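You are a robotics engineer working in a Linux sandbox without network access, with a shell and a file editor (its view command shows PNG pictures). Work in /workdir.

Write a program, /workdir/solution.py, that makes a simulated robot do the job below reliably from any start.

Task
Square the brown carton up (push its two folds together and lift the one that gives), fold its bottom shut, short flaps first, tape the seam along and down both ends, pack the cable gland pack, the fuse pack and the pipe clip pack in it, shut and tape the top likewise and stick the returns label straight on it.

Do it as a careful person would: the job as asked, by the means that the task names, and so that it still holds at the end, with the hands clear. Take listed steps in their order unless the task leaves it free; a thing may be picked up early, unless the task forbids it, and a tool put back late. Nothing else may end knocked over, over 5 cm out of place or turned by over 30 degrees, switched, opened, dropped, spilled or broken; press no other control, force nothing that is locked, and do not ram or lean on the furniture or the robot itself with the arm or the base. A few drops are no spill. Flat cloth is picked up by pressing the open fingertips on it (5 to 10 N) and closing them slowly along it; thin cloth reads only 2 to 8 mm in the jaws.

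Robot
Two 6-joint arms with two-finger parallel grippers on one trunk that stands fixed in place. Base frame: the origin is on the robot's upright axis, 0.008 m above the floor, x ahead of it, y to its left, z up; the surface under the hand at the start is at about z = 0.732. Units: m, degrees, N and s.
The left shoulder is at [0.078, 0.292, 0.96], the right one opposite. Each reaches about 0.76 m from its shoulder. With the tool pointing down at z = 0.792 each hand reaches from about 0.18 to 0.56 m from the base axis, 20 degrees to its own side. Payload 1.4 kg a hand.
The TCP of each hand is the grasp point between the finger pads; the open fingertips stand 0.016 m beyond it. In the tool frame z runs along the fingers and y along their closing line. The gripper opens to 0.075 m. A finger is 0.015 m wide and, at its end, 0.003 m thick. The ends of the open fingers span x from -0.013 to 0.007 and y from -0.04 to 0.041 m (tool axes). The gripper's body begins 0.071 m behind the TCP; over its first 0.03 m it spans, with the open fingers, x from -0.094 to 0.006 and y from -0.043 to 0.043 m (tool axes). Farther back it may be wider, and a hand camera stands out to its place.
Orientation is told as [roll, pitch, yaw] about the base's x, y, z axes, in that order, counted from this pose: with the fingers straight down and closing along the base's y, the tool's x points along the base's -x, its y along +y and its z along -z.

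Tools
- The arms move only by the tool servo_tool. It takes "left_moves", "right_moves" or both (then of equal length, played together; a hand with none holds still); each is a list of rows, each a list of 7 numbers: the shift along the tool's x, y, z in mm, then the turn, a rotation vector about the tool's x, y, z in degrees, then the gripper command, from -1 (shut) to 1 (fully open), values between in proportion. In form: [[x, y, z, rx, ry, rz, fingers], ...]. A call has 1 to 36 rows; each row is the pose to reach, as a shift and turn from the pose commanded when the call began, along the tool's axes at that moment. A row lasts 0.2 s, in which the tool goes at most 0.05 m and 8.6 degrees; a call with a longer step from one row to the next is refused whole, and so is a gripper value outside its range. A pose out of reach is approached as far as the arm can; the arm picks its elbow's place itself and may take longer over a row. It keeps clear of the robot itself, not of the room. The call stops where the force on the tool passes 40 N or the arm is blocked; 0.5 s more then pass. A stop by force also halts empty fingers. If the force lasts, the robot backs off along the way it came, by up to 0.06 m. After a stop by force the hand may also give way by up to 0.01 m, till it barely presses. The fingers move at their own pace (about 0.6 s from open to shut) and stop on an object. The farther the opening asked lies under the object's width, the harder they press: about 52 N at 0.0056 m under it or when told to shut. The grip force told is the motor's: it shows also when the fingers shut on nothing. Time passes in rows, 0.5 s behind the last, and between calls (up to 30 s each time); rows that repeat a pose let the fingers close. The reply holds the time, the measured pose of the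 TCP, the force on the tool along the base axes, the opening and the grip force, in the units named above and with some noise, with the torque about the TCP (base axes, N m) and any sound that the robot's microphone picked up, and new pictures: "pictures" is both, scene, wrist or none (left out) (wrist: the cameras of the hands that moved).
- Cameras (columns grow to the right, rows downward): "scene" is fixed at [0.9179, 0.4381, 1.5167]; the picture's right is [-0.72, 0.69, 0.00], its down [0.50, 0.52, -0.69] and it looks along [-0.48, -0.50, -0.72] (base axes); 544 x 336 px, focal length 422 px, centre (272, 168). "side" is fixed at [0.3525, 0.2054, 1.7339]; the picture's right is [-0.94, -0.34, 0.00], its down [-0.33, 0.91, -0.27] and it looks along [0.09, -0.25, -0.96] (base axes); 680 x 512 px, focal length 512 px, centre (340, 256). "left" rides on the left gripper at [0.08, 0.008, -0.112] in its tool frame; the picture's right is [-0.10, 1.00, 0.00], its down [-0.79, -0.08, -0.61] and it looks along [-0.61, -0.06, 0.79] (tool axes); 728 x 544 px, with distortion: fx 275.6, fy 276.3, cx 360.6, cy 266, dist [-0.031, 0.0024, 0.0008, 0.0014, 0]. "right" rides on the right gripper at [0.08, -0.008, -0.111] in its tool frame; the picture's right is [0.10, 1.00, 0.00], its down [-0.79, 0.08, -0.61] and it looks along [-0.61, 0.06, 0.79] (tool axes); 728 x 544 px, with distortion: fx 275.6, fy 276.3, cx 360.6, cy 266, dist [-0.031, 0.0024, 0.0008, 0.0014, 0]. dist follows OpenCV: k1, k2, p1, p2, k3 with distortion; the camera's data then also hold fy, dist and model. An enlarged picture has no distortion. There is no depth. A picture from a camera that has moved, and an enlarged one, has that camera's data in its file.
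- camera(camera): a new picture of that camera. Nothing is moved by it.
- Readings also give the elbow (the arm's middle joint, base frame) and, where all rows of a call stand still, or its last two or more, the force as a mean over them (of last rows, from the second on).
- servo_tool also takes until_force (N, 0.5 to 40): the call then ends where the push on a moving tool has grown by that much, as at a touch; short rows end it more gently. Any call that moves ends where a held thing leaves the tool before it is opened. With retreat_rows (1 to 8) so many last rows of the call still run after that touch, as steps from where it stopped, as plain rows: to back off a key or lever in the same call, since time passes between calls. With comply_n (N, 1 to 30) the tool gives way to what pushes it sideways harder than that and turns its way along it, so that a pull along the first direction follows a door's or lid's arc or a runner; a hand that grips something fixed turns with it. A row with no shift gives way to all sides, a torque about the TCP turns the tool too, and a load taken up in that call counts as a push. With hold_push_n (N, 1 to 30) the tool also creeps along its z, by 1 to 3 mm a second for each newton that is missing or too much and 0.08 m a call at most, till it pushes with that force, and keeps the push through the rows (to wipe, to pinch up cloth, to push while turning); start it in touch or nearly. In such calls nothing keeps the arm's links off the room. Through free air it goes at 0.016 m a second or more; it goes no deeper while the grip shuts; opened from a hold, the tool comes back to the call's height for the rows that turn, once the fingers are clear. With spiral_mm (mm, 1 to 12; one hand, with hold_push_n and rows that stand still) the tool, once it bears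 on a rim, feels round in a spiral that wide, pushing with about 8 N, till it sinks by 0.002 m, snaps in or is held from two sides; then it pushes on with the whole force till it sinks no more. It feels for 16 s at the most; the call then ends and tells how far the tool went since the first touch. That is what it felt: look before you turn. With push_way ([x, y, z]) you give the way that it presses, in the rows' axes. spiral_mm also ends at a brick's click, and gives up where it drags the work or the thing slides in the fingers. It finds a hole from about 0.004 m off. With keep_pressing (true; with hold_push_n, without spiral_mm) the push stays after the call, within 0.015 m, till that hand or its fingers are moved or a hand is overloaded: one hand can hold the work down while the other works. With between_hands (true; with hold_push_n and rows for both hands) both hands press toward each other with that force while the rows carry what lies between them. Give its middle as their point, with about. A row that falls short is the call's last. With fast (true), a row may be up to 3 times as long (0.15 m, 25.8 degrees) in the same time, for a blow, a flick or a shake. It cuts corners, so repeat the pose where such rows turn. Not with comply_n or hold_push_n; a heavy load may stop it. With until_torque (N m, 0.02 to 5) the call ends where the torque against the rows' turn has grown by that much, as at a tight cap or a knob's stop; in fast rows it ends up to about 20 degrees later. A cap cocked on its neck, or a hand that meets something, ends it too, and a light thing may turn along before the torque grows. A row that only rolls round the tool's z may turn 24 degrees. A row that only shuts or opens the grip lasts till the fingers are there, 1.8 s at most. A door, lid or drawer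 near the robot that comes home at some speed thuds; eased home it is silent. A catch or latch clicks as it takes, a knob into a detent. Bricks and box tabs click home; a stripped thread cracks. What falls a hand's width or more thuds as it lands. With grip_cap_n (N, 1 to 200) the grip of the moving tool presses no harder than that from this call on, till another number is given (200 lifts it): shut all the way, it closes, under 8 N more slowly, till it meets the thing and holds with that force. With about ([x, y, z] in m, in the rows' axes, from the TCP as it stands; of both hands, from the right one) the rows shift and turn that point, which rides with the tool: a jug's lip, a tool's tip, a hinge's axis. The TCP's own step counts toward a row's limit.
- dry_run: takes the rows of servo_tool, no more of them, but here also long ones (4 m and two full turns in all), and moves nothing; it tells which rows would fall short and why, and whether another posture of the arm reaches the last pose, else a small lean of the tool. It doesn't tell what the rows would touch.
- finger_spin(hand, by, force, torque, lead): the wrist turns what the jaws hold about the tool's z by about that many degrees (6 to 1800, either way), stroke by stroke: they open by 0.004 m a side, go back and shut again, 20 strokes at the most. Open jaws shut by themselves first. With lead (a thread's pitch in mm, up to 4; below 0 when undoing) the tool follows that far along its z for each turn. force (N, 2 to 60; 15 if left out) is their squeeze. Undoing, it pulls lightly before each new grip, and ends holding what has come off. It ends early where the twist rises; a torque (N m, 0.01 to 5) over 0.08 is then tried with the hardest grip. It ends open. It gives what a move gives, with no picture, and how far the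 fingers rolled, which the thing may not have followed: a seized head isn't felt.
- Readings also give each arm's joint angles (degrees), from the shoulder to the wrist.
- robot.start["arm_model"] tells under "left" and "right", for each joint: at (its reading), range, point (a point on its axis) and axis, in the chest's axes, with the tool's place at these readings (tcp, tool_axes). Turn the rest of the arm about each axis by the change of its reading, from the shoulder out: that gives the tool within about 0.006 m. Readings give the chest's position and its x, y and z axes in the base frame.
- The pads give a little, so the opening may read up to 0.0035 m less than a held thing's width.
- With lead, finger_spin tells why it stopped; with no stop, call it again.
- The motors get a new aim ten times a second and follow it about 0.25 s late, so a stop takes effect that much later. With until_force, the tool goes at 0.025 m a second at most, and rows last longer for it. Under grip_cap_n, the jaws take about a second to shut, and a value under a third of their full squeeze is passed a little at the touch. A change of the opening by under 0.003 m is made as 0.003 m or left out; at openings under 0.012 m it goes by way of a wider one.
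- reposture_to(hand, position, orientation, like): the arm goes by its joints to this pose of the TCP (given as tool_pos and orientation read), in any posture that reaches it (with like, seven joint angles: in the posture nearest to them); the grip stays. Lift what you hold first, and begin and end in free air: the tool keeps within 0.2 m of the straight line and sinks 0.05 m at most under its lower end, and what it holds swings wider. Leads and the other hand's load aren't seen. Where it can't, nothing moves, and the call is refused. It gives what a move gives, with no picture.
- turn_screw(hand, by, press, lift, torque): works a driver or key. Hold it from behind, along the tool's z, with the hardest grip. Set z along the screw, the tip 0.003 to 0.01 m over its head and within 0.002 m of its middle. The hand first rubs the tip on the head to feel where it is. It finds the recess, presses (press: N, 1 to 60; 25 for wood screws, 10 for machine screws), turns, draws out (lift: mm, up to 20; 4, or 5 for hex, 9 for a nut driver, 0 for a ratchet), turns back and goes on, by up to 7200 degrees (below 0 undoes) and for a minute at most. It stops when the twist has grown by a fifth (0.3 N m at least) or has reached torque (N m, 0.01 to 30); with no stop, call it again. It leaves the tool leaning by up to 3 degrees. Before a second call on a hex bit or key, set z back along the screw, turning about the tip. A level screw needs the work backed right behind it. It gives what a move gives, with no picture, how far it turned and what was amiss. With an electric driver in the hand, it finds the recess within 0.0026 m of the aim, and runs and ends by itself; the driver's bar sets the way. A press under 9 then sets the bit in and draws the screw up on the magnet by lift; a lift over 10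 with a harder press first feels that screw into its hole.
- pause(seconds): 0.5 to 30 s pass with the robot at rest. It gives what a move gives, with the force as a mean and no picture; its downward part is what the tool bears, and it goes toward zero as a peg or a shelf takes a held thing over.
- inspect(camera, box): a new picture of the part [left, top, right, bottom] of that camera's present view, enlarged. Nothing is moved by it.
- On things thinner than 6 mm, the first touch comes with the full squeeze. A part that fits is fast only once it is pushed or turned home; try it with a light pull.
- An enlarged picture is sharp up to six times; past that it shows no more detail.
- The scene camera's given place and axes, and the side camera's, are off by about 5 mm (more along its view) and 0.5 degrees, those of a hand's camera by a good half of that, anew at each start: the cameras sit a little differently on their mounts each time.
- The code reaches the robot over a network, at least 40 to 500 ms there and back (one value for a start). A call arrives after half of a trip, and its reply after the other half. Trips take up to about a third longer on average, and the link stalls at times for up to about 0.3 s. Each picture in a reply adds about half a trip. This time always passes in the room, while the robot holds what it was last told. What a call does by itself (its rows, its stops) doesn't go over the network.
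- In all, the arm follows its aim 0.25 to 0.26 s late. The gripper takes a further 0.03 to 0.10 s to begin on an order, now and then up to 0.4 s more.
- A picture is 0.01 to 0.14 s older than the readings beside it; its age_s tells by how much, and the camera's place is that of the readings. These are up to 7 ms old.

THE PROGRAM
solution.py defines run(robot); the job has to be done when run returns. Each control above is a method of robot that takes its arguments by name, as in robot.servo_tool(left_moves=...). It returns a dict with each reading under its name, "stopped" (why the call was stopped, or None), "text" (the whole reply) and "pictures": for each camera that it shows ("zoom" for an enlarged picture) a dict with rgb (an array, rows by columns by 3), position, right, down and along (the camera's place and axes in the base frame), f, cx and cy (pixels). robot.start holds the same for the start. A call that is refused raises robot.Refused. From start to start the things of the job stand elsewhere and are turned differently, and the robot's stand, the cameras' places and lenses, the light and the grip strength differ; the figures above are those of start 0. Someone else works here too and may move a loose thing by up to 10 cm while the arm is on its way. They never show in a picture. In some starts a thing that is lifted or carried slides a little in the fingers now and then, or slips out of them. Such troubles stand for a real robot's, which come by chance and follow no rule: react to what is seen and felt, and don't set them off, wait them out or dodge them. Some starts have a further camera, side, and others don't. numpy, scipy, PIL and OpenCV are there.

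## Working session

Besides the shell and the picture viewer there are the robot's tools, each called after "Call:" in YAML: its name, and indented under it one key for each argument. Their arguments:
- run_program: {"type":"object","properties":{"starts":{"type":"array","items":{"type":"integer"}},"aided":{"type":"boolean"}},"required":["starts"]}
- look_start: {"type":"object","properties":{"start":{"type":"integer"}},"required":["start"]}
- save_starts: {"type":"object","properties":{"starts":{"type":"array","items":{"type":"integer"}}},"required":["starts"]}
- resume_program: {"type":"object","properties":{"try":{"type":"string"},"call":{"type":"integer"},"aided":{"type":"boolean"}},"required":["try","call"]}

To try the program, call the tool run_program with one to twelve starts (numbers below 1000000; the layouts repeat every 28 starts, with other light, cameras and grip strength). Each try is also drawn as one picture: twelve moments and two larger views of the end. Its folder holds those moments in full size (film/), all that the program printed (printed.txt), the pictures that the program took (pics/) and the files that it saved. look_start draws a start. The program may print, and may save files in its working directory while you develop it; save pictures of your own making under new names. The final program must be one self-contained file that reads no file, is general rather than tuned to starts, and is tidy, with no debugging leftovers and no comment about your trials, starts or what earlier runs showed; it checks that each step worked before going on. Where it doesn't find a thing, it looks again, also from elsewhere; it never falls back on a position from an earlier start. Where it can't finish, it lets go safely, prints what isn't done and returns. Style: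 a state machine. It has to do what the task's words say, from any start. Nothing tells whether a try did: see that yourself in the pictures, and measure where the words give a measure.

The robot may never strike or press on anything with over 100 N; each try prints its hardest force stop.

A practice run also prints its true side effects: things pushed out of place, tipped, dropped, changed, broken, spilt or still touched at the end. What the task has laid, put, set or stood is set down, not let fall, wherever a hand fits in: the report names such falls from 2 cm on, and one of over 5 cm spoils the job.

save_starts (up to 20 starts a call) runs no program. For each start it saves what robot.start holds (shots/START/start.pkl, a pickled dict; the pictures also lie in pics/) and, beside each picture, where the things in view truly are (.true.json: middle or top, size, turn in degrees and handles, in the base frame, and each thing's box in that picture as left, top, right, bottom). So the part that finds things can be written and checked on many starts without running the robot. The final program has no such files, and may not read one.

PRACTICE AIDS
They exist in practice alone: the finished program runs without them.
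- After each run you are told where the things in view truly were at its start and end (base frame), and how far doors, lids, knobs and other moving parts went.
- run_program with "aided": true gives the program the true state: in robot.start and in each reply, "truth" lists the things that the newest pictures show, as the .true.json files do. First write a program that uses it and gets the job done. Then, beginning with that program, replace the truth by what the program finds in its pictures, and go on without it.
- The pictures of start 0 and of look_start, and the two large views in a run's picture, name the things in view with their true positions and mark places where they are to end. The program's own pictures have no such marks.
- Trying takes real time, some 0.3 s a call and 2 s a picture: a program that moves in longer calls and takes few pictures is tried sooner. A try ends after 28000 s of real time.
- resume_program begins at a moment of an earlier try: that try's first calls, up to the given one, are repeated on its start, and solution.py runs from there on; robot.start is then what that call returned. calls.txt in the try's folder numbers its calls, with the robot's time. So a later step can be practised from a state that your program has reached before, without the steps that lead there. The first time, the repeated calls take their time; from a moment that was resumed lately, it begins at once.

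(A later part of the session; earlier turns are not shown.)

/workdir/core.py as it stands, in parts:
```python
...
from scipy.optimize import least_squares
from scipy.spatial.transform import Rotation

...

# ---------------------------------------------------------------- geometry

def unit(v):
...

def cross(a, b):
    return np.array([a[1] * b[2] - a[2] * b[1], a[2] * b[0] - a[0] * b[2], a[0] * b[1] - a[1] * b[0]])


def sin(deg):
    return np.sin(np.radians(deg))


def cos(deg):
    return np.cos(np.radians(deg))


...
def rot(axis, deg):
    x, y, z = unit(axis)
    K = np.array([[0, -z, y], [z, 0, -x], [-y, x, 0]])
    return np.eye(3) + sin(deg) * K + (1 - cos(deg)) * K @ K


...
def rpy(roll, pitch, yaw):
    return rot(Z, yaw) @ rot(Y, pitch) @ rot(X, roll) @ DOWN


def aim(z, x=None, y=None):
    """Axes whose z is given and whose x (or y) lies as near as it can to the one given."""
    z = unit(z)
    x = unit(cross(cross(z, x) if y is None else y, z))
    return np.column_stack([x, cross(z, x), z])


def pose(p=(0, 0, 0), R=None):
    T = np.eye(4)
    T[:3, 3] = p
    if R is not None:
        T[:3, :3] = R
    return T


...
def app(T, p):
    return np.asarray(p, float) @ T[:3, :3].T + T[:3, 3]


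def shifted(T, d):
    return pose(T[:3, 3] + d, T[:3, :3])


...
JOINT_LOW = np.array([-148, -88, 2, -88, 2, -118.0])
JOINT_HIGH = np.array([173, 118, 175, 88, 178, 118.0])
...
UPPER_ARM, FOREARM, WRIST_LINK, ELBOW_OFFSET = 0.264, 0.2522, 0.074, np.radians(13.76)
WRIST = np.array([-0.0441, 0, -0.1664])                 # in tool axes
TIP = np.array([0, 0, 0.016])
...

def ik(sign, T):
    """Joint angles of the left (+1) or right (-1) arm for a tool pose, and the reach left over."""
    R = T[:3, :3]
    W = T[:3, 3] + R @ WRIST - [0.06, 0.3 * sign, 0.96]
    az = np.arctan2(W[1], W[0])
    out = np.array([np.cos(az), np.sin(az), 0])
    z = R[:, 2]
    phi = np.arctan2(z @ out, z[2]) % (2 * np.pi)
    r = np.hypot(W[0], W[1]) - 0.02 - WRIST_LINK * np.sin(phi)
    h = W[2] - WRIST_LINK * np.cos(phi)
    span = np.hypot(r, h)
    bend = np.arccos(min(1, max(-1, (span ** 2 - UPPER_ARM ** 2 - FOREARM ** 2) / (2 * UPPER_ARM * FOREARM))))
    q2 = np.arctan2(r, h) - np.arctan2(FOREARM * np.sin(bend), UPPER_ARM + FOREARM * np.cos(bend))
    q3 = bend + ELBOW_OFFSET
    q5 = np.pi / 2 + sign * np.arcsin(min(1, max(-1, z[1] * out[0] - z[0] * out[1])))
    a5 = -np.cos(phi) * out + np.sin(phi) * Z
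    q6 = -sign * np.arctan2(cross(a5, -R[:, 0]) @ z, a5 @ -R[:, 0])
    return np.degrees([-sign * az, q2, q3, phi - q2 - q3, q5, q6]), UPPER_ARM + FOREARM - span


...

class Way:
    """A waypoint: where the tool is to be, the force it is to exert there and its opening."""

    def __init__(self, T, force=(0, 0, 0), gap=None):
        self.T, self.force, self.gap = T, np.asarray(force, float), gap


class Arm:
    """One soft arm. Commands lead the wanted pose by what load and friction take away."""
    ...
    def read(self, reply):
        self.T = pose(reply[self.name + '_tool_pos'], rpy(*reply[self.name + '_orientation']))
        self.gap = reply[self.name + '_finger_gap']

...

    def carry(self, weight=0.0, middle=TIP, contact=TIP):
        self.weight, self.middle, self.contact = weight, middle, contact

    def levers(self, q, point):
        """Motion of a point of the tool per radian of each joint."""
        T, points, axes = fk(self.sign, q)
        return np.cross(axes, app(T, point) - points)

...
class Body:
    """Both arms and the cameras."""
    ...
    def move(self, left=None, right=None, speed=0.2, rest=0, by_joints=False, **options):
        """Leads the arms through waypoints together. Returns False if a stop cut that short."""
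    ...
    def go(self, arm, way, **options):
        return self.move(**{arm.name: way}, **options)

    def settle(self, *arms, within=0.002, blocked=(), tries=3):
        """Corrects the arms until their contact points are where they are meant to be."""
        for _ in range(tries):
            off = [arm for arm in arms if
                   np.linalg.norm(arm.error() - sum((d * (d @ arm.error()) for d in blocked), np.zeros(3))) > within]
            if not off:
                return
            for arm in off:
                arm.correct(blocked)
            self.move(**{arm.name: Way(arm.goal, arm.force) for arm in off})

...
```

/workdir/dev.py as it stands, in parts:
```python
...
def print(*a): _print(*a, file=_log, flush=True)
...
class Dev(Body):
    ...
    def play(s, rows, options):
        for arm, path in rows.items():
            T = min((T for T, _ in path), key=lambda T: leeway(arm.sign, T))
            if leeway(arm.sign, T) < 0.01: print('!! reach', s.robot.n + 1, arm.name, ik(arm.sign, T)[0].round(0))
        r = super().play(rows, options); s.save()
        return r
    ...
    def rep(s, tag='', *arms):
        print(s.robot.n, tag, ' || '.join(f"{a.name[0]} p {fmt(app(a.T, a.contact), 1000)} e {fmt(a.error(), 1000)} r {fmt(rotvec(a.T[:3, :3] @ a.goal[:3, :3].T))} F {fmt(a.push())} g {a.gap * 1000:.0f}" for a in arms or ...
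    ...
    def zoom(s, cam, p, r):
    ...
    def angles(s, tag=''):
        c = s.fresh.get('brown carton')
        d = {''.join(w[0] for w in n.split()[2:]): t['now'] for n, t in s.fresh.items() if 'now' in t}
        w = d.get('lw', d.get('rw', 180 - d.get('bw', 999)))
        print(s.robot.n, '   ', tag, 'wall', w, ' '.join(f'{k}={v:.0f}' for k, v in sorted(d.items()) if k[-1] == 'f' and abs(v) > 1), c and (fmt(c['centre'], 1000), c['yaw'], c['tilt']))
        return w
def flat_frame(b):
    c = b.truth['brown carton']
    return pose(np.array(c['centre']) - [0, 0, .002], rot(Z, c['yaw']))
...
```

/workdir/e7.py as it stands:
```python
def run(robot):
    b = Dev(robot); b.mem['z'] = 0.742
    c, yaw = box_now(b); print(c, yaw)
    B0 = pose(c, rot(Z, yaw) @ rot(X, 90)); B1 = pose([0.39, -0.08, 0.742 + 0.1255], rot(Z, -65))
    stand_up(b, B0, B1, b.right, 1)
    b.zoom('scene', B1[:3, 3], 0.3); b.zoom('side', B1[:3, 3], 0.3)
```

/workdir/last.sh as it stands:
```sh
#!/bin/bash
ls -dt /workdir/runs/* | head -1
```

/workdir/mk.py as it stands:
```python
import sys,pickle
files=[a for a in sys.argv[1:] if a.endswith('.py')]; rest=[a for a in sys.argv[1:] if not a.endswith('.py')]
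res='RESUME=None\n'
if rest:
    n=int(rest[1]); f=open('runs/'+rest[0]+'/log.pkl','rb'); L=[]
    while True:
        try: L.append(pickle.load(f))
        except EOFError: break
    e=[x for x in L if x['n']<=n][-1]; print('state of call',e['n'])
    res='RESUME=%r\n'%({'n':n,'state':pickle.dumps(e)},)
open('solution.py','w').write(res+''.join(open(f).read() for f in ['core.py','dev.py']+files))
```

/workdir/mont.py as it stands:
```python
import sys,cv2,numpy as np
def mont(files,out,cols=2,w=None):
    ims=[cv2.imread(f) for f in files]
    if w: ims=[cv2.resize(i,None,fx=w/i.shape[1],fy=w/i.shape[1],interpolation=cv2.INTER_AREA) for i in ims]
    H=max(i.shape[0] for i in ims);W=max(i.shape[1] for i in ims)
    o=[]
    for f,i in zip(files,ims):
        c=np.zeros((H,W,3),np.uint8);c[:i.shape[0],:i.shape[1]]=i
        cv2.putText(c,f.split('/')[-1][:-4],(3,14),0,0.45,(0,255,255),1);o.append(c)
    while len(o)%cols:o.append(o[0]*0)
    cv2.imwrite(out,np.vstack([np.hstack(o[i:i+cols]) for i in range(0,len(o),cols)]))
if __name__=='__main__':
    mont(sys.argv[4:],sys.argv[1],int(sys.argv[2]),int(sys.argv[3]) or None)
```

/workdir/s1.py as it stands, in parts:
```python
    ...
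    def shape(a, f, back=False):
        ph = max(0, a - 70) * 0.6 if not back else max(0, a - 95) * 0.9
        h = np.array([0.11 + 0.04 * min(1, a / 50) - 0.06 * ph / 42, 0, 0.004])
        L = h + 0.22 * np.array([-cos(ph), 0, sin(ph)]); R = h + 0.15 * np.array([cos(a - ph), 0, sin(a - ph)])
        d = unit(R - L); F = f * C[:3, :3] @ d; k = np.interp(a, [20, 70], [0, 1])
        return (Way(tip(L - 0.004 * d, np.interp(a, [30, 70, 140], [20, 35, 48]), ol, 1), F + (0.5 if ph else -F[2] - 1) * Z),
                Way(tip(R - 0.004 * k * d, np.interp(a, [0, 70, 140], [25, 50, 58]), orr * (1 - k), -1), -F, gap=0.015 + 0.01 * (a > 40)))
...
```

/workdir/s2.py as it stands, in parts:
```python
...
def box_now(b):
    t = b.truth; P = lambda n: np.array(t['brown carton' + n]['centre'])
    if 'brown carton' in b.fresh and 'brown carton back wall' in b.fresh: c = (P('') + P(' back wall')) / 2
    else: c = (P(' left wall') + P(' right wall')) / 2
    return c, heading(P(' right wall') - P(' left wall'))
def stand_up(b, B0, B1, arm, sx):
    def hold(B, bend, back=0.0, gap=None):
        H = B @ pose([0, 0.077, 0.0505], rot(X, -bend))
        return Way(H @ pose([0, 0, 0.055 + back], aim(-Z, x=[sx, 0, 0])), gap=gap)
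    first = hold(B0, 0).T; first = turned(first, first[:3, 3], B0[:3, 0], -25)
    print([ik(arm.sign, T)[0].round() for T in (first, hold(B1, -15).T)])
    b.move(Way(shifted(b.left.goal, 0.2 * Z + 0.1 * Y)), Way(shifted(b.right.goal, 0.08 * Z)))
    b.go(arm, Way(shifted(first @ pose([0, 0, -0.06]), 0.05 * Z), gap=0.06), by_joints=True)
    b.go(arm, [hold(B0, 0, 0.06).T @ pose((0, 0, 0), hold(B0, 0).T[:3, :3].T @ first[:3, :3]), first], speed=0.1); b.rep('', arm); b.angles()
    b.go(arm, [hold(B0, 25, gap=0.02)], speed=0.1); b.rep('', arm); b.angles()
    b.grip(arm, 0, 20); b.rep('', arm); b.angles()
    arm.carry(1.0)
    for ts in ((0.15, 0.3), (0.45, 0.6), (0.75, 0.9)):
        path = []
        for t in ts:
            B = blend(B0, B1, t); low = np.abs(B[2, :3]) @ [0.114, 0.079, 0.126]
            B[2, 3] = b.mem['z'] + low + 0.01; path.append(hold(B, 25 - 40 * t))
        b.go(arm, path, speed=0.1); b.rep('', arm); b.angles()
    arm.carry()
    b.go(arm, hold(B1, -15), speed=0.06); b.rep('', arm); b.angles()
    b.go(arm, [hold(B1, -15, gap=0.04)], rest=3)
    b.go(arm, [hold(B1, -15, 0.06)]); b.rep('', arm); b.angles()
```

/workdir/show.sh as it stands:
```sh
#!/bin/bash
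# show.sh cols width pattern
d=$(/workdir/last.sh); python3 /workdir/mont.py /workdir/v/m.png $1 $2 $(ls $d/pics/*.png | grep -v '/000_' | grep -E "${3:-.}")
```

View /workdir/v/m.png

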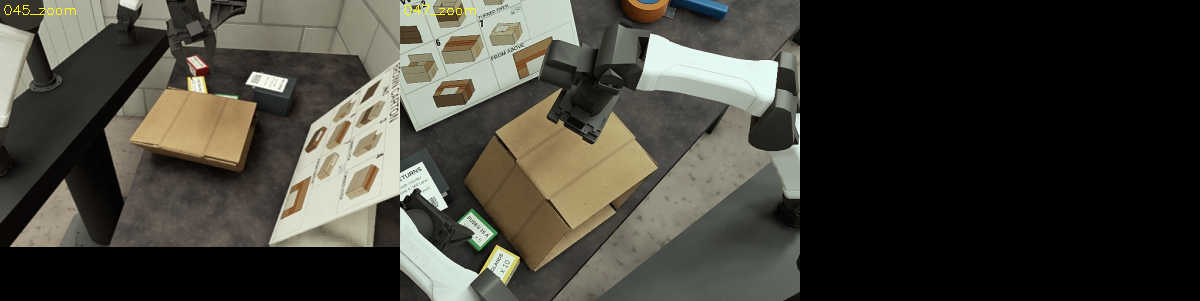

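```bash
cd /workdir && python3 - <<'EOF'
s=open('core.py').read()
a=s.index('def ik(sign, T):'); b=s.index('class Way:')
s=s[:a]+'''def dot(a, b):
    return (a * b).sum(-1)


def ik(sign, T):
    """Joint angles of the left (+1) or right (-1) arm for tool poses, and the reach left over."""
    x, z = T[..., :3, 0], T[..., :3, 2]
    W = T[..., :3, 3] + T[..., :3, :3] @ WRIST - [0.06, 0.3 * sign, 0.96]
    az = np.arctan2(W[..., 1], W[..., 0])
    out = np.multiply.outer(np.cos(az), X) + np.multiply.outer(np.sin(az), Y)
    phi = np.arctan2(dot(z, out), z[..., 2]) % (2 * np.pi)
    r = dot(W, out) - 0.02 - WRIST_LINK * np.sin(phi)
    h = W[..., 2] - WRIST_LINK * np.cos(phi)
    span = np.hypot(r, h)
    bend = np.arccos(np.clip((span ** 2 - UPPER_ARM ** 2 - FOREARM ** 2) / (2 * UPPER_ARM * FOREARM), -1, 1))
    q2 = np.arctan2(r, h) - np.arctan2(FOREARM * np.sin(bend), UPPER_ARM + FOREARM * np.cos(bend))
    q3 = bend + ELBOW_OFFSET
    q5 = np.pi / 2 + sign * np.arcsin(np.clip(cross(out, z)[..., 2], -1, 1))
    a5 = -np.cos(phi)[..., None] * out + np.multiply.outer(np.sin(phi), Z)
    q6 = sign * np.arctan2(dot(cross(a5, x), z), -dot(a5, x))
    return np.degrees(np.stack([-sign * az, q2, q3, phi - q2 - q3, q5, q6], -1)), UPPER_ARM + FOREARM - span


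def fk(sign, q):
    """Tool poses for joint angles, with a point on and the direction of each joint's axis."""
    q = np.moveaxis(np.radians(q), -1, 0)[..., None]
    out = np.cos(q[0]) * X - sign * np.sin(q[0]) * Y
    side = cross(Z, out)

    def lean(a):
        return np.sin(a) * out + np.cos(a) * Z

    base = np.array([0.06, 0.3 * sign, 0.96]) + 0 * out
    shoulder = base + 0.02 * out
    elbow = shoulder + UPPER_ARM * lean(q[1])
    cuff = elbow + FOREARM * lean(q[1] + q[2] - ELBOW_OFFSET)
    phi = q[1] + q[2] + q[3]
    wrist = cuff + WRIST_LINK * lean(phi)
    a5 = lean(phi - np.pi / 2)
    z = np.sin(q[4]) * lean(phi) - sign * np.cos(q[4]) * side
    x = sign * np.sin(q[5]) * cross(z, a5) - np.cos(q[5]) * a5
    T = np.zeros(x.shape[:-1] + (4, 4))
    T[..., :3, :] = np.stack([x, cross(z, x), z, wrist - WRIST[0] * x - WRIST[2] * z], -1)
    T[..., 3, 3] = 1
    return (T, np.stack([base, shoulder, elbow, cuff, wrist, wrist], -2),
            np.stack([0 * out - sign * Z, side, side, side, sign * a5, -sign * z], -2))


def leeway(sign, T):
    """How far poses are inside the arm's limits, in degrees or millimetres of reach."""
    q, slack = ik(sign, T)
    return np.minimum(np.minimum(q - JOINT_LOW, JOINT_HIGH - q).min(-1), slack * 1000)


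# Balls (x, y, z, radius; millimetres, tool axes) that enclose one finger and the rest of the hand.
FINGER_BALLS = np.array([(1, 1, 12, 5), (-3, 2, 0, 8), (-3, 4, -16, 9), (-18, 4, -18, 9), (-6, 10, -34, 12),
                         (-30, 10, -36, 12), (-8, 13, -55, 14), (-33, 13, -55, 14), (-58, 13, -55, 14),
                         (-83, 13, -60, 14)]) / 1000
HAND_BALLS = np.array([(x, y, -75, 18) for x in (-9, -44, -79) for y in (-30, 0, 30)]
                      + [(-44, 0, z, 34) for z in (-105, -135, -165, -190)]
                      + [(x, 0, -122, 10) for x in (0, 20, 40, 60)] + [(87, 0, -122, 17), (-83, 0, -100, 20)]) / 1000


class Block:
    """An oriented box that the arms keep clear of."""

    def __init__(self, T, size, middle=(0, 0, 0)):
        self.T, self.half = T @ pose(middle), np.asarray(size, float) / 2

    def distance(self, points):
        d = np.abs((points - self.T[:3, 3]) @ self.T[:3, :3]) - self.half
        return np.linalg.norm(np.maximum(d, 0), axis=-1) + np.minimum(d.max(-1), 0)


class Balls:
    """Balls (x, y, z, radius) that an arm keeps clear of."""

    def __init__(self, balls):
        self.balls = balls

    def distance(self, points):
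        d = cdist(points.reshape(-1, 3), self.balls[:, :3]) - self.balls[:, 3]
        return d.min(1).reshape(points.shape[:-1])


TRUNK = [Block(pose((0.0, 0, 0.8)), (0.22, 0.8, 0.16)), Block(pose((-0.03, 0, 1.3)), (0.08, 0.08, 1.0)),
         Block(pose((0.06, 0.3, 0.9)), (0.08, 0.08, 0.16)), Block(pose((0.06, -0.3, 0.9)), (0.08, 0.08, 0.16))]


'''+s[b:]
s=s.replace('''def cross(a, b):
    return np.array([a[1] * b[2] - a[2] * b[1], a[2] * b[0] - a[0] * b[2], a[0] * b[1] - a[1] * b[0]])''','''def cross(a, b):
    a, b = np.asarray(a, float), np.asarray(b, float)
    return a[..., [1, 2, 0]] * b[..., [2, 0, 1]] - a[..., [2, 0, 1]] * b[..., [1, 2, 0]]''')
s=s.replace("from scipy.spatial.transform","from scipy.spatial.distance import cdist\nfrom scipy.spatial.transform")
s=s.replace('''    def carry(self, weight=0.0, middle=TIP, contact=TIP):
        self.weight, self.middle, self.contact = weight, middle, contact
''','''    def carry(self, weight=0.0, middle=TIP, contact=TIP, balls=()):
        """Tells the arm what it holds: its weight, middle, working point and shape, in tool axes."""
        self.weight, self.middle, self.contact, self.load = weight, middle, contact, np.reshape(balls, (-1, 4))

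    def balls(self, q, gap=None):
        """The balls that enclose the arm and its load at these joint angles."""
        finger = FINGER_BALLS + [0, (self.gap if gap is None else gap) / 2, 0, 0]
        local = np.vstack([finger, finger * [1, -1, 1, 1], HAND_BALLS, self.load])
        T, joints, axes = fk(self.sign, q)
        hand = np.swapaxes(T[..., :3, :3] @ local[:, :3].T, -1, -2) + T[..., None, :3, 3]
        elbow, cuff, wrist = joints[..., 2, :], joints[..., 3, :], joints[..., 4, :]
        crook = elbow + 0.24 * cross(cuff - elbow, axes[..., 2, :])
        links = [wrist + d * self.sign * axes[..., 4, :] for d in (0.035, 0.065)]
        links += [cuff + t * (crook - cuff) for t in np.linspace(0, 1, 6)] + [elbow]
        middles = np.concatenate([hand, np.stack(links, -2)], -2)
        radii = np.concatenate([local[:, 3], [0.04] * len(links)])
        return np.concatenate([middles, np.broadcast_to(radii[:, None], middles.shape[:-1] + (1,))], -1)

    def clearance(self, q, obstacles, gap=None):
        balls = self.balls(q, gap)
        return np.min([(o.distance(balls[..., :3]) - balls[..., 3]).min(-1) for o in obstacles], 0)

    def route(self, T, obstacles, gap, margin=0.025):
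        """Poses that lead the arm to T past the obstacles when joined in joint space, or None."""
        ends = np.array([ik(self.sign, self.goal)[0], ik(self.sign, T)[0]])
        room = np.minimum(self.clearance(ends, obstacles, gap) - 0.003, margin)

        def free(a, b):
            q = np.linspace(a, b, int(np.abs(b - a).max() / 2.5) + 2)
            need = np.minimum((room + 0.0006 * np.abs(q[:, None] - ends).max(-1)).min(1), margin)
            return (self.clearance(q, obstacles, gap) >= need).all()

        if free(*ends):
            return [T]
        rng = np.random.default_rng(0)
        trees, weight = ([[ends[0]]], [[ends[1]]]), np.array([1, 1, 0.8, 0.5, 0.4, 0.2])
        for i in range(1500):
            spread = (8 + i / 15) / np.sqrt(weight)
            q = np.clip(rng.normal(ends[0] + rng.random() * (ends[1] - ends[0]), spread), JOINT_LOW + 8, JOINT_HIGH - 8)
            if q[2] < 25 or np.abs(ik(self.sign, fk(self.sign, q)[0])[0] - q).max() > 1 or not free(q, q):
                continue
            joined = []
            for tree in trees:
                near = sorted(tree, key=lambda path: np.linalg.norm((path[-1] - q) * weight))[:3]
                path = next((path for path in near if free(path[-1], q)), None)
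                if path is not None:
                    tree.append(path + [q])
                    joined.append(path)
            if len(joined) == 2:
                path, at, poses = joined[0] + [q] + joined[1][::-1], 0, []
                while at < len(path) - 1:
                    at = next(k for k in range(len(path) - 1, at, -1) if k == at + 1 or free(path[at], path[k]))
                    poses.append(fk(self.sign, path[at])[0])
                return poses
        return None
''')
s=s.replace("return np.cross(axes, app(T, point) - points)","return cross(axes, app(T, point) - points)")
s=s.replace('''    def settle(self''','''    def other(self, arm):
        return self.right if arm is self.left else self.left

    def travel(self, arm, T, obstacles, gap=None):
        """Takes an arm to T through free air."""
        other = self.other(arm)
        obstacles = obstacles + TRUNK + [Balls(other.balls(ik(other.sign, other.T)[0]))]
        poses = arm.route(T, obstacles, max(arm.gap, gap or 0))
        if poses is None:
            raise Setback('no free way for the %s arm' % arm.name)
        if not self.go(arm, [Way(P, gap=gap) for P in poses], by_joints=True):
            raise Setback('the %s arm met something on its way' % arm.name)

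    def settle(self''')
s=s.replace('''# ---------------------------------------------------------------- geometry
''','''class Setback(Exception):
    """A step did not come out as it should."""


# ---------------------------------------------------------------- geometry
''')
open('core.py','w').write(s)
s=open('dev.py').read()
s=s.replace("""            T = min((T for T, _ in path), key=lambda T: leeway(arm.sign, T))
""","""            T = np.array([T for T, _ in path]); T = T[leeway(arm.sign, T).argmin()]
""")
s+='''def clutter(b, gun=True):
    o = [Block(pose((0.5, 0, b.mem['z'] - 0.1)), (2, 2, 0.2))]
    for n, t in b.truth.items():
        if n.endswith(('pack', 'label', 'feeder')) or (gun and n.endswith('gun')): o.append(Block(pose(t['centre'], rot(Z, t['yaw'])), t['size']))
    return o
'''
open('dev.py','w').write(s)
s=open('s2.py').read()
s=s.replace("""    b.move(Way(shifted(b.left.goal, 0.2 * Z + 0.1 * Y)), Way(shifted(b.right.goal, 0.08 * Z)))
    b.go(arm, Way(shifted(first @ pose([0, 0, -0.06]), 0.05 * Z), gap=0.06), by_joints=True)
    b.go(arm, [hold(B0, 0, 0.06).T @ pose((0, 0, 0), hold(B0, 0).T[:3, :3].T @ first[:3, :3]), first], speed=0.1); b.rep('', arm); b.angles()
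""","""    O = clutter(b) + [Block(B0, (0.25, 0.16, 0.25))]
    b.travel(b.left, pose([0.35, 0.3, 1.0], rpy(0, -30, -20)), O)
    b.travel(arm, shifted(first, 0.06 * B0[:3, 2]), O, 0.05); b.angles()
    b.go(arm, first, speed=0.1); b.rep('', arm); b.angles()
""")
open('s2.py','w').write(s)
EOF
python3 - <<'EOF'
import time
exec(open('/workdir/core.py').read())
q=np.array([[10,20,100,30,70,-40.],[40,0,120,-20,130,80]])
for s in (1,-1):
    T=fk(s,q)[0]; print(ik(s,T)[0], ik(s,T[0])[0], leeway(s,T))
T=pose([0.4726, -0.2552, 0.9966],rpy(-42.6, -54.8, 50.3)); print(ik(-1,T))
t=time.time()
for i in range(1000): ik(1,T)
print(time.time()-t);t=time.time()
for i in range(1000): fk(1,q[0])
print(time.time()-t)
EOF
python3 mk.py s2.py e7.py 017_start22 22
```

```text
[[ 1.00000000e+01  2.00000000e+01  1.00000000e+02  3.00000000e+01
   7.00000000e+01 -4.00000000e+01]
 [ 4.00000000e+01 -6.36110936e-15  1.20000000e+02 -2.00000000e+01
   1.30000000e+02  8.00000000e+01]] [ 10.  20. 100.  30.  70. -40.] [58. 38.]
[[ 1.00000000e+01  2.00000000e+01  1.00000000e+02  3.00000000e+01
   7.00000000e+01 -4.00000000e+01]
 [ 4.00000000e+01 -6.36110936e-15  1.20000000e+02 -2.00000000e+01
   1.30000000e+02  8.00000000e+01]] [ 10.  20. 100.  30.  70. -40.] [58. 38.]
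(array([ 12.03014415,  -8.58507952, 132.28231   ,  -8.24436855,
        99.1412823 , -21.19942877]), np.float64(0.25216202275494853))
0.05144858360290527
0.08047127723693848
state of call 21
```

Call:
resume_program:
  try: "017_start22"
  call: 22
  aided: true

```text
start 22: the program ran to its end; ended at 60 s after 16 calls; force stops 0; side effects: pk carton back bottom is still touched; picture: runs/022_start22/film.png
truly, at the start (base frame, m): brown carton middle [0.388, 0.018, 0.744], turned -83.0 degrees; cable gland pack middle [0.334, 0.222, 0.762], turned -67.0 degrees; brown carton inside top [0.344, 0.013, 0.821], turned -83.0 degrees; fuse pack middle [0.437, 0.199, 0.752], turned -172.0 degrees; pipe clip pack middle [0.287, 0.366, 0.761], turned -46.0 degrees; returns label middle [0.553, 0.252, 0.817], turned -97.0 degrees; brown carton front bottom flap middle [0.3, 0.008, 0.744], turned to 0.0 degrees (shut 90.0, open 0.0); brown carton left bottom flap middle [0.299, 0.043, 0.751], turned to 0.0 degrees (shut 90.0, open 0.0); brown carton back bottom flap middle [0.318, -0.141, 0.753], turned to 0.0 degrees (shut 90.0, open 0.0); brown carton right bottom flap middle [0.326, -0.176, 0.747], turned to -0.0 degrees (shut 90.0, open 0.0); brown carton left wall middle [0.384, 0.053, 0.751], turned to 2.0 degrees (shut 90.0, open 0.0); brown carton back wall middle [0.406, -0.13, 0.753], turned to 178.0 degrees (shut 90.0, open 0.0); brown carton right wall middle [0.411, -0.166, 0.747], turned to 2.0 degrees (shut 90.0, open 0.0); brown carton front top flap middle [0.476, 0.029, 0.744], turned to 0.0 degrees (shut 90.0, open 0.0); brown carton left top flap middle [0.468, 0.064, 0.751], turned to 0.0 degrees (shut 90.0, open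 0.0); brown carton back top flap middle [0.494, -0.12, 0.753], turned to 0.0 degrees (shut 90.0, open 0.0)
truly, at the end (base frame, m): brown carton middle [0.351, -0.07, 0.859], turned -67.0 degrees; cable gland pack middle [0.334, 0.222, 0.762], turned -67.0 degrees; brown carton inside top [0.402, -0.049, 0.929], turned -67.0 degrees; fuse pack middle [0.437, 0.199, 0.752], turned -172.0 degrees; pipe clip pack middle [0.287, 0.366, 0.761], turned -46.0 degrees; returns label middle [0.553, 0.252, 0.817], turned -97.0 degrees; brown carton back bottom flap middle [0.463, -0.063, 0.997], turned to 0.5 degrees (shut 90.0, open 0.0); brown carton right bottom flap middle [0.437, -0.175, 0.966], turned to -0.0 degrees (shut 90.0, open 0.0); brown carton back wall middle [0.493, -0.05, 0.914], turned to 104.2 degrees (shut 90.0, open 0.0); brown carton front bottom flap middle [0.322, -0.083, 0.942], turned to 0.6 degrees (shut 90.0, open 0.0); brown carton left bottom flap middle [0.35, 0.031, 0.966], turned to -0.0 degrees (shut 90.0, open 0.0); brown carton right wall middle [0.466, -0.163, 0.887], turned to 75.8 degrees (shut 90.0, open 0.0); brown carton left wall middle [0.379, 0.043, 0.887], turned to 75.8 degrees (shut 90.0, open 0.0); brown carton back top flap middle [0.523, -0.037, 0.831], turned to 0.0 degrees (shut 90.0, open 0.0); brown carton right top flap middle [0.494, -0.151, 0.808], turned to 0.0 degrees (shut 90.0, open 0.0); brown carton left top flap middle [0.408, 0.055, 0.808], turned to -0.2 degrees (shut 90.0, open 0.0)
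truly, parts that move: brown carton front bottom flap turns from 90 (shut) to 0 (open) degrees: 0 at the start, 0 to 0.6 on the way, 0.6 at the end; brown carton left bottom flap turns from 90 (shut) to 0 (open) degrees: 0 at the start, 0 to 0 on the way, -0 at the end; brown carton back bottom flap turns from 90 (shut) to 0 (open) degrees: 0 at the start, -14.7 to 5.2 on the way, 0.5 at the end; brown carton right bottom flap turns from 90 (shut) to 0 (open) degrees: -0 at the start, -0 to -0 on the way, -0 at the end; brown carton left wall turns from 90 (shut) to 0 (open) degrees: 2 at the start, 2 to 81.2 on the way, 75.8 at the end; brown carton back wall turns from 90 (shut) to 0 (open) degrees: 178 at the start, 98.8 to 178 on the way, 104.2 at the end; brown carton right wall turns from 90 (shut) to 0 (open) degrees: 2 at the start, 2 to 81.2 on the way, 75.8 at the end; brown carton front top flap turns from 90 (shut) to 0 (open) degrees: 0 at the start, 0 to 4.6 on the way, 4.6 at the end
```

```bash
cd /workdir && cat $(./last.sh)/log.txt | head -62; ./show.sh 3 400 'zoom'
```

```text
[ 0.396 -0.028  0.82 ] -81.76103942436478
[array([ 75.,  13., 141., -14., 146., -46.]), array([ 39.,  31.,  69.,  65.,  94., -76.])]
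25      wall 81.2  ('394,-17,744', -82.0, 0)
26  r p 304,-41,887 e -1,-0,-3 r -0,-0,0 F 2,0,-1 g 50
26      wall 81.2  ('394,-17,744', -82.0, 0)
27  r p 310,-41,912 e -1,-1,-1 r -0,0,0 F 0,0,-0 g 20
27      wall 81.0  ('387,-17,753', -82.0, 4)
28  r p 313,-41,922 e 2,-0,8 r 1,-2,-1 F 1,0,-2 g 4
28      wall 79.6 bbf=-15 ftf=5 ('385,-15,750', -83.0, 5)
29  r p 355,-45,1005 e 2,2,3 r 1,-1,0 F -1,-1,-1 g 3
29      wall 79.5 bbf=-3 ('334,-42,823', -77.0, 36)
30  r p 400,-49,1023 e -0,1,-2 r -0,0,0 F 0,-0,-1 g 3
30      wall 79.5 bbf=-3 ('330,-65,855', -71.0, 53)
31  r p 448,-47,1003 e 8,4,13 r 2,-3,-0 F -1,-1,-2 g 3
31      wall 79.8 bbf=-2 ('345,-72,857', -68.0, 66)
32  r p 470,-47,985 e 20,5,30 r 3,-7,-1 F -1,0,-6 g 3
32      wall 76.6 bbf=5 ('352,-70,859', -67.0, 74)
34  r p 438,-59,1011 e 1,-1,-3 r -0,0,-0 F -1,0,2 g 40
34      wall 75.8  ('351,-70,859', -67.0, 69)
```

```bash
cd /workdir && python3 - <<'EOF'
s=open('s2.py').read()
s=s.replace("(0.75, 0.9)):","(0.75, 0.9, 1)):").replace("path.append(hold(B, 25 - 40 * t))","path.append(hold(B, max(-3, 25 - 80 * t)))").replace("hold(B1, -15","hold(B1, -3")
s+='''def short_way(B, s, a, tilt, f, lean=5, r=0.055, out=0.0, gap=0.04):
    u = np.array([s * sin(a), 0, cos(a)]); n = np.array([s * cos(a), 0, -sin(a)])
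    p = np.array([-s * 0.11, 0, 0.047]) + r * u - (0.004 + out) * n
    R = rot(X, lean) @ aim([s * sin(tilt), 0, -cos(tilt)], x=[-s, 0, 0])
    return Way(B @ pose(p - R @ TIP, R), f * B[:3, :3] @ n, gap)
def shorts(b, B):
    O = clutter(b) + [Block(B, (0.25, 0.16, 0.25))]
    for arm in (b.right, b.left): b.travel(arm, short_way(B, arm.sign, 0, 45, 0, out=0.035).T, O, 0.04)
    for a, t, f in ((0, 45, 0), (20, 45, 2), (45, 45, 4), (70, 42, 4), (90, 40, 4), (110, 35, 4), (135, 25, 4), (150, 20, 4), (120, 30, 1), (90, 40, 0), (60, 45, 0), (30, 45, 0)):
        b.move(*(short_way(B, s, a, t, f) for s in (1, -1)), speed=0.1); b.rep(a); b.angles()
        if a == 135: b.zoom('scene', B[:3, 3] + 0.05 * Z, 0.2)
'''
open('s2.py','w').write(s)
EOF
cat > e7.py <<'EOF'
def run(robot):
    b = Dev(robot); b.mem['z'] = 0.742
    c, yaw = box_now(b); print(c, yaw)
    B0 = pose(c, rot(Z, yaw) @ rot(X, 90)); B1 = pose([0.38, -0.08, 0.742 + 0.1255], rot(Z, -70))
    stand_up(b, B0, B1, b.right, 1)
    c, yaw = box_now(b); print(c, yaw); B = pose(c, rot(Z, yaw))
    shorts(b, B)
    b.zoom('scene', B1[:3, 3], 0.3); b.zoom('side', B1[:3, 3], 0.3)
EOF
python3 mk.py s2.py e7.py 017_start22 22
```

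```text
state of call 21
```

Call:
resume_program:
  try: "017_start22"
  call: 22
  aided: true

```text
start 22: the program ran to its end; ended at 81 s after 31 calls; force stops 0; side effects: none; picture: runs/023_start22/film.png
truly, at the start (base frame, m): brown carton middle [0.388, 0.018, 0.744], turned -83.0 degrees; cable gland pack middle [0.334, 0.222, 0.762], turned -67.0 degrees; brown carton inside top [0.344, 0.013, 0.821], turned -83.0 degrees; fuse pack middle [0.437, 0.199, 0.752], turned -172.0 degrees; pipe clip pack middle [0.287, 0.366, 0.761], turned -46.0 degrees; returns label middle [0.553, 0.252, 0.817], turned -97.0 degrees; brown carton front bottom flap middle [0.3, 0.008, 0.744], turned to 0.0 degrees (shut 90.0, open 0.0); brown carton left bottom flap middle [0.299, 0.043, 0.751], turned to 0.0 degrees (shut 90.0, open 0.0); brown carton back bottom flap middle [0.318, -0.141, 0.753], turned to 0.0 degrees (shut 90.0, open 0.0); brown carton right bottom flap middle [0.326, -0.176, 0.747], turned to -0.0 degrees (shut 90.0, open 0.0); brown carton left wall middle [0.384, 0.053, 0.751], turned to 2.0 degrees (shut 90.0, open 0.0); brown carton back wall middle [0.406, -0.13, 0.753], turned to 178.0 degrees (shut 90.0, open 0.0); brown carton right wall middle [0.411, -0.166, 0.747], turned to 2.0 degrees (shut 90.0, open 0.0); brown carton front top flap middle [0.476, 0.029, 0.744], turned to 0.0 degrees (shut 90.0, open 0.0); brown carton left top flap middle [0.468, 0.064, 0.751], turned to 0.0 degrees (shut 90.0, open 0.0); brown carton back top flap middle [0.494, -0.12, 0.753], turned to 0.0 degrees (shut 90.0, open 0.0)
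truly, at the end (base frame, m): brown carton middle [0.328, -0.147, 0.869], turned 9.0 degrees; cable gland pack middle [0.334, 0.222, 0.762], turned -67.0 degrees; brown carton inside top [0.316, -0.071, 0.913], turned 9.0 degrees; fuse pack middle [0.437, 0.199, 0.752], turned -172.0 degrees; pipe clip pack middle [0.287, 0.366, 0.761], turned -46.0 degrees; returns label middle [0.553, 0.252, 0.817], turned -97.0 degrees; brown carton back bottom flap middle [0.396, -0.009, 0.958], turned to -1.7 degrees (shut 90.0, open 0.0); brown carton front bottom flap middle [0.328, -0.147, 0.958], turned to -0.5 degrees (shut 90.0, open 0.0); brown carton right bottom flap middle [0.473, -0.063, 0.954], turned to -1.2 degrees (shut 90.0, open 0.0); brown carton back wall middle [0.396, -0.01, 0.869], turned to 126.2 degrees (shut 90.0, open 0.0); brown carton right wall middle [0.473, -0.062, 0.869], turned to 53.8 degrees (shut 90.0, open 0.0); brown carton left bottom flap middle [0.253, -0.094, 0.954], turned to 1.4 degrees (shut 90.0, open 0.0); brown carton left wall middle [0.252, -0.094, 0.869], turned to 53.8 degrees (shut 90.0, open 0.0); brown carton front top flap middle [0.328, -0.146, 0.78], turned to 0.9 degrees (shut 90.0, open 0.0); brown carton right top flap middle [0.473, -0.062, 0.784], turned to -0.0 degrees (shut 90.0, open 0.0); brown carton back top flap middle [0.396, -0.009, 0.78], turned to -1.1 degrees (shut 90.0, open 0.0)
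truly, parts that move: brown carton front bottom flap turns from 90 (shut) to 0 (open) degrees: 0 at the start, -1.6 to 1.7 on the way, -0.5 at the end; brown carton left bottom flap turns from 90 (shut) to 0 (open) degrees: 0 at the start, -0.5 to 4.1 on the way, 1.4 at the end; brown carton back bottom flap turns from 90 (shut) to 0 (open) degrees: 0 at the start, -14.7 to 2 on the way, -1.7 at the end; brown carton right bottom flap turns from 90 (shut) to 0 (open) degrees: -0 at the start, -1.2 to 3.2 on the way, -1.2 at the end; brown carton left wall turns from 90 (shut) to 0 (open) degrees: 2 at the start, 2 to 81.3 on the way, 53.8 at the end; brown carton back wall turns from 90 (shut) to 0 (open) degrees: 178 at the start, 98.7 to 178 on the way, 126.2 at the end; brown carton right wall turns from 90 (shut) to 0 (open) degrees: 2 at the start, 2 to 81.3 on the way, 53.8 at the end; brown carton front top flap turns from 90 (shut) to 0 (open) degrees: 0 at the start, -3.8 to 4.3 on the way, 0.9 at the end
```

```bash
cd /workdir && cat $(./last.sh)/log.txt | tail -n +12; ./show.sh 3 450 'zoom'
```

```text
30  r p 391,-51,1020 e -1,1,-2 r -0,0,0 F 1,-0,-2 g 3
30      wall 79.4 bbf=-2 ('329,-60,848', -74.0, 50)
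!! reach 31 right [ 38.  53.  27.  98.  91. -73.]
31  r p 446,-53,981 e -5,1,13 r 2,-4,-0 F -4,-3,-1 g 3
31      wall 79.4 bbf=-3 ('308,-81,868', -71.0, 81)
!! reach 32 right [ 38.  49.  36.  92.  91. -73.]
32  r p 448,-51,969 e -2,3,12 r 2,-4,-0 F -2,-3,-2 g 3
32      wall 79.3 bbf=2 ('305,-80,868', -71.0, 86)
!! reach 33 right [ 38.  49.  36.  92.  91. -73.]
!! reach 34 right [ 38.  53.  14. 109.  91. -72.]
34  r p 441,-55,977 e -6,1,-40 r 1,-4,0 F -12,-6,17 g 40
34      wall 78.7  ('308,-79,869', -70.0, 89)
[ 0.384 -0.068  0.871] -70.67367532670225
!! reach 35 right [ 34.  51.  18. 105.  84. -77.]
!! reach 37 right [   2.   29.   71.   92.   46. -114.]
37 0 l p 348,41,971 e 2,1,-2 r 0,0,0 F 1,-1,-1 g 40 || r p 433,-166,941 e 12,9,-32 r 0,-4,-1 F -6,-7,14 g 40
37      wall 78.7 lbf=2 ('309,-85,869', -62.0, 90)
38 20 l p 353,20,967 e 1,-2,-3 r 0,0,-0 F 1,-2,-1 g 40 || r p 424,-144,938 e 9,13,-32 r 1,-3,-0 F -6,-8,14 g 40
38      wall 53.4 lbf=4 rbf=3 ('289,-94,869', -35.0, 90)
39 45 l p 360,-4,960 e 0,-6,0 r -1,0,-0 F 2,-2,-3 g 40 || r p 415,-123,921 e 7,14,-38 r 1,-2,-0 F -6,-8,14 g 40
39      wall 38.2 bbf=-2 lbf=3 rbf=2 ('306,-97,869', -14.0, 90)
40 70 l p 364,-17,942 e -0,-6,2 r -1,1,-0 F 2,-2,-6 g 40 || r p 416,-108,918 e 12,16,-23 r 3,-2,-2 F -5,-6,4 g 40
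40      wall 31.5 bbf=-3 btf=-1 lbf=2 ('323,-103,869', -1.0, 90)
41 90 l p 361,-8,911 e -5,7,-11 r 2,2,1 F 1,-1,-4 g 40 || r p 415,-100,916 e 13,19,-5 r 5,-1,-3 F -2,-4,-5 g 41
41      wall 28.5 bbf=-3 fbf=-1 lbf=3 ('323,-98,869', 1.0, 90)
42 110 l p 360,-8,907 e -5,5,5 r -0,1,1 F 2,-2,-10 g 40 || r p 414,-91,916 e 11,30,13 r 10,0,-5 F 1,-3,-15 g 41
42      wall 23.6 bbf=-3 btf=-6 fbf=-2 lbf=3 ('322,-95,869', 4.0, 90)
43 135 l p 360,-5,906 e -1,-2,25 r -3,1,-0 F 3,-1,-16 g 40 || r p 412,-85,914 e 6,47,32 r 16,2,-6 F 6,-2,-27 g 41
43      wall 16.0 bbf=-3 btf=-13 ftf=-4 rbf=2 ('321,-92,868', 5.0, 91)
46 150 l p 357,1,907 e -1,-6,35 r -5,0,0 F 4,-0,-18 g 40 || r p 412,-87,909 e 2,56,37 r 19,3,-6 F 8,-2,-32 g 41
46      wall 15.9 bbf=-3 btf=-15 fbf=2 ftf=-2 rbf=3 ('321,-93,869', 5.0, 92)
47 120 l p 364,-17,906 e -0,-6,13 r -3,0,-1 F 2,-1,-6 g 40 || r p 413,-88,916 e 9,37,23 r 12,-0,-6 F 1,-4,-11 g 41
47      wall 15.8 bbf=-3 btf=-7 fbf=1 rbf=3 ('321,-97,869', 7.0, 91)
48 90 l p 362,-14,916 e -4,1,-5 r 1,1,-0 F -0,0,3 g 40 || r p 415,-95,916 e 13,24,-5 r 6,-2,-2 F -4,-8,3 g 41
48      wall 27.7 bbf=-3 btf=-1 lbf=2 rbf=2 ('322,-102,869', 7.0, 89)
49 60 l p 360,-8,945 e -2,-1,-3 r 0,1,-0 F -1,2,3 g 40 || r p 416,-116,918 e 11,12,-31 r 2,-3,-0 F -6,-10,13 g 40
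49      wall 44.7 bbf=-2 btf=-1 lbf=1 rbf=1 ('324,-134,869', 12.0, 90)
50 30 l p 355,12,966 e -1,-2,-1 r 0,0,-0 F -1,2,2 g 40 || r p 420,-138,937 e 8,10,-30 r 1,-3,-0 F -6,-9,12 g 40
50      wall 53.8 bbf=-2 btf=-1 lbf=1 rbf=-1 ('328,-147,869', 9.0, 90)
```

View /workdir/v/m.png

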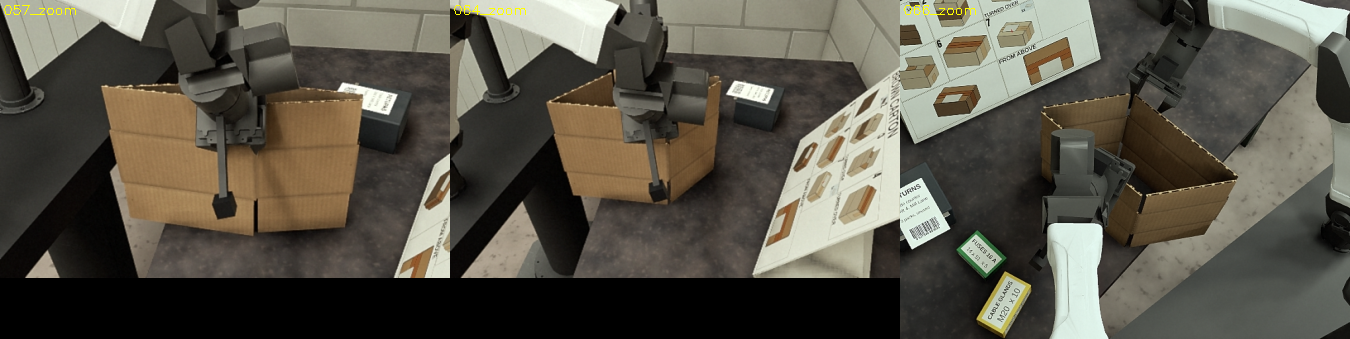

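```bash
cd /workdir
cat > e8.py <<'EOF'
def run(robot):
    b = Dev(robot); C = flat_frame(b); cx = C[:3, 0]
    def tip(p, R): return C @ pose(np.array(p) - R @ TIP, R)
    RL = aim([sin(10), 0, -cos(10)], x=[0, -1, 0])
    b.move(Way(tip([-0.12, 0, 0.05], RL), gap=0), Way(tip([0.12, 0, 0.05], aim(-Z, x=-Y)), gap=0))
    b.move(Way(tip([-0.118, 0, 0], RL), -8 * Z), speed=0.1)
    for R in (aim(-Z, x=-Y), aim([-sin(40), 0, -cos(40)], x=-Y), aim([0, sin(35), -cos(35)], x=-Y)):
        b.move(right=[tip([0.11, 0, 0.03], R), tip([0.11, 0, 0.01], R), Way(tip([0.11, 0, 0.008], R), -8 * Z)], speed=0.1); b.rep('', b.right)
        for x in (0.08, 0.05, 0.08, 0.11):
            b.move(right=Way(tip([x, 0, 0.008], R), -8 * Z), speed=0.04); b.rep(x, b.right); b.angles(b.o['right_ft_force'])
        b.move(right=tip([0.11, 0, 0.03], R))
EOF
python3 mk.py e8.py
```

```text
(no output)
```

Call:
run_program:
  starts: [22]
  aided: true

```text
start 22: the program ran to its end; ended at 34 s after 20 calls; force stops 1, the hardest at 40 N; side effects: none; picture: runs/024_start22/film.png
truly, at the start (base frame, m): brown carton middle [0.388, 0.018, 0.744], turned -83.0 degrees; cable gland pack middle [0.334, 0.222, 0.762], turned -67.0 degrees; brown carton inside top [0.344, 0.013, 0.821], turned -83.0 degrees; fuse pack middle [0.437, 0.199, 0.752], turned -172.0 degrees; pipe clip pack middle [0.287, 0.366, 0.761], turned -46.0 degrees; returns label middle [0.553, 0.252, 0.817], turned -97.0 degrees; brown carton front bottom flap middle [0.3, 0.008, 0.744], turned to 0.0 degrees (shut 90.0, open 0.0); brown carton left bottom flap middle [0.299, 0.043, 0.751], turned to 0.0 degrees (shut 90.0, open 0.0); brown carton back bottom flap middle [0.318, -0.141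, 0.753], turned to 0.0 degrees (shut 90.0, open 0.0); brown carton right bottom flap middle [0.326, -0.176, 0.747], turned to -0.0 degrees (shut 90.0, open 0.0); brown carton left wall middle [0.384, 0.053, 0.751], turned to 2.0 degrees (shut 90.0, open 0.0); brown carton back wall middle [0.406, -0.13, 0.753], turned to 178.0 degrees (shut 90.0, open 0.0); brown carton right wall middle [0.411, -0.166, 0.747], turned to 2.0 degrees (shut 90.0, open 0.0); brown carton front top flap middle [0.476, 0.029, 0.744], turned to 0.0 degrees (shut 90.0, open 0.0); brown carton left top flap middle [0.468, 0.064, 0.751], turned to 0.0 degrees (shut 90.0, open 0.0); brown carton back top flap middle [0.494, -0.12, 0.753], turned to 0.0 degrees (shut 90.0, open 0.0)
truly, at the end (base frame, m): brown carton middle [0.384, 0.035, 0.744], turned -84.0 degrees; cable gland pack middle [0.334, 0.222, 0.762], turned -67.0 degrees; brown carton inside top [0.34, 0.03, 0.821], turned -84.0 degrees; fuse pack middle [0.437, 0.199, 0.752], turned -172.0 degrees; pipe clip pack middle [0.287, 0.366, 0.761], turned -46.0 degrees; returns label middle [0.553, 0.252, 0.817], turned -97.0 degrees; brown carton back wall middle [0.4, -0.114, 0.753], turned to 178.0 degrees (shut 90.0, open 0.0); brown carton right wall middle [0.404, -0.149, 0.747], turned to 2.0 degrees (shut 90.0, open 0.0); brown carton left wall middle [0.38, 0.07, 0.751], turned to 2.0 degrees (shut 90.0, open 0.0); brown carton back bottom flap middle [0.312, -0.124, 0.753], turned to 0.0 degrees (shut 90.0, open 0.0); brown carton right bottom flap middle [0.319, -0.158, 0.747], turned to 0.0 degrees (shut 90.0, open 0.0); brown carton back top flap middle [0.488, -0.104, 0.753], turned to 0.0 degrees (shut 90.0, open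 0.0); brown carton right top flap middle [0.488, -0.14, 0.747], turned to 0.0 degrees (shut 90.0, open 0.0); brown carton left bottom flap middle [0.296, 0.061, 0.751], turned to 0.0 degrees (shut 90.0, open 0.0); brown carton left top flap middle [0.465, 0.079, 0.751], turned to 0.0 degrees (shut 90.0, open 0.0); brown carton front bottom flap middle [0.296, 0.026, 0.744], turned to -0.0 degrees (shut 90.0, open 0.0)
truly, parts that move: brown carton front bottom flap turns from 90 (shut) to 0 (open) degrees: 0 at the start, 0 to 0 on the way, -0 at the end; brown carton left bottom flap turns from 90 (shut) to 0 (open) degrees: 0 at the start, 0 to 0 on the way, 0 at the end; brown carton back bottom flap turns from 90 (shut) to 0 (open) degrees: 0 at the start, 0 to 0 on the way, 0 at the end; brown carton right bottom flap turns from 90 (shut) to 0 (open) degrees: -0 at the start, -0 to -0 on the way, 0 at the end; brown carton left wall turns from 90 (shut) to 0 (open) degrees: 2 at the start, 2 to 2 on the way, 2 at the end; brown carton back wall turns from 90 (shut) to 0 (open) degrees: 178 at the start, 178 to 178 on the way, 178 at the end; brown carton right wall turns from 90 (shut) to 0 (open) degrees: 2 at the start, 2 to 2 on the way, 2 at the end; brown carton front top flap turns from 90 (shut) to 0 (open) degrees: 0 at the start, 0 to 0 on the way, 0 at the end
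```

```bash
cd /workdir && cat $(./last.sh)/log.txt
```

```text
STOP 2 stopped in row 3 (left hand): the force on the tool passed its limit at 40 N (the readings are from after the stop); the commanded pose is now the measured one
3  r p 399,-92,754 e -2,-1,4 r -0,-0,-0 F -0,0,-11 g 0
4 0.08 r p 398,-87,755 e -0,-26,5 r -5,-0,-1 F -1,3,-10 g 0
4     [-1.9, -6.5, 9.3] wall 2.0  ('387,20,744', -83.0, 0)
5 0.05 r p 394,-70,755 e 0,-39,5 r -7,0,-1 F -2,5,-10 g 0
5     [-1.0, -7.4, 8.7] wall 2.0  ('383,34,744', -82.0, 0)
6 0.08 r p 396,-73,755 e -2,-12,5 r -3,-0,0 F 0,2,-9 g 0
6     [2.1, 1.4, 8.9] wall 2.0  ('383,34,745', -82.0, 0)
7 0.11 r p 398,-77,755 e -4,14,5 r 3,0,0 F 1,-2,-7 g 0
7     [0.1, 4.4, 7.2] wall 2.0  ('383,34,745', -82.0, 0)
9  r p 399,-93,754 e -3,-2,4 r -0,-0,-0 F 0,1,-8 g 0
10 0.08 r p 398,-84,755 e -0,-23,5 r -2,2,-3 F -1,11,-18 g 0
10     [-0.2, -10.0, 16.3] wall 2.0  ('383,38,748', -82.0, 2)
11 0.05 r p 399,-75,755 e 5,-44,5 r -6,2,-4 F -1,17,-23 g 0
11     [-0.9, -15.7, 20.9] wall 2.0  ('384,43,748', -82.0, 2)
12 0.08 r p 399,-79,755 e 2,-17,5 r -4,-0,-1 F -0,5,-9 g 0
12     [0.0, -5.0, 10.5] wall 2.0  ('384,43,748', -82.0, 2)
13 0.11 r p 401,-88,755 e -1,4,5 r -0,-1,0 F -0,-3,-5 g 0
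13     [1.0, 2.6, 5.7] wall 2.0  ('383,38,748', -81.0, 2)
15  r p 399,-93,760 e -2,-2,10 r 0,-0,-0 F 5,2,-18 g 0
16 0.08 r p 398,-89,760 e 0,-28,10 r -6,-1,-2 F 3,4,-17 g 0
16     [-2.3, -5.4, 16.8] wall 2.0  ('384,36,748', -83.0, 2)
17 0.05 r p 398,-87,759 e 4,-55,9 r -12,-2,-4 F 2,7,-17 g 0
17     [-1.6, -8.6, 17.2] wall 2.0  ('384,37,748', -83.0, 2)
18 0.08 r p 398,-88,760 e 0,-27,10 r -6,-2,-2 F 6,5,-22 g 0
18     [-1.6, -4.3, 16.1] wall 2.0  ('384,37,748', -83.0, 2)
19 0.11 r p 400,-92,760 e -1,-1,10 r -1,-1,-0 F 7,2,-21 g 0
19     [-2.1, 0.0, 13.9] wall 2.0  ('384,37,748', -83.0, 2)
```

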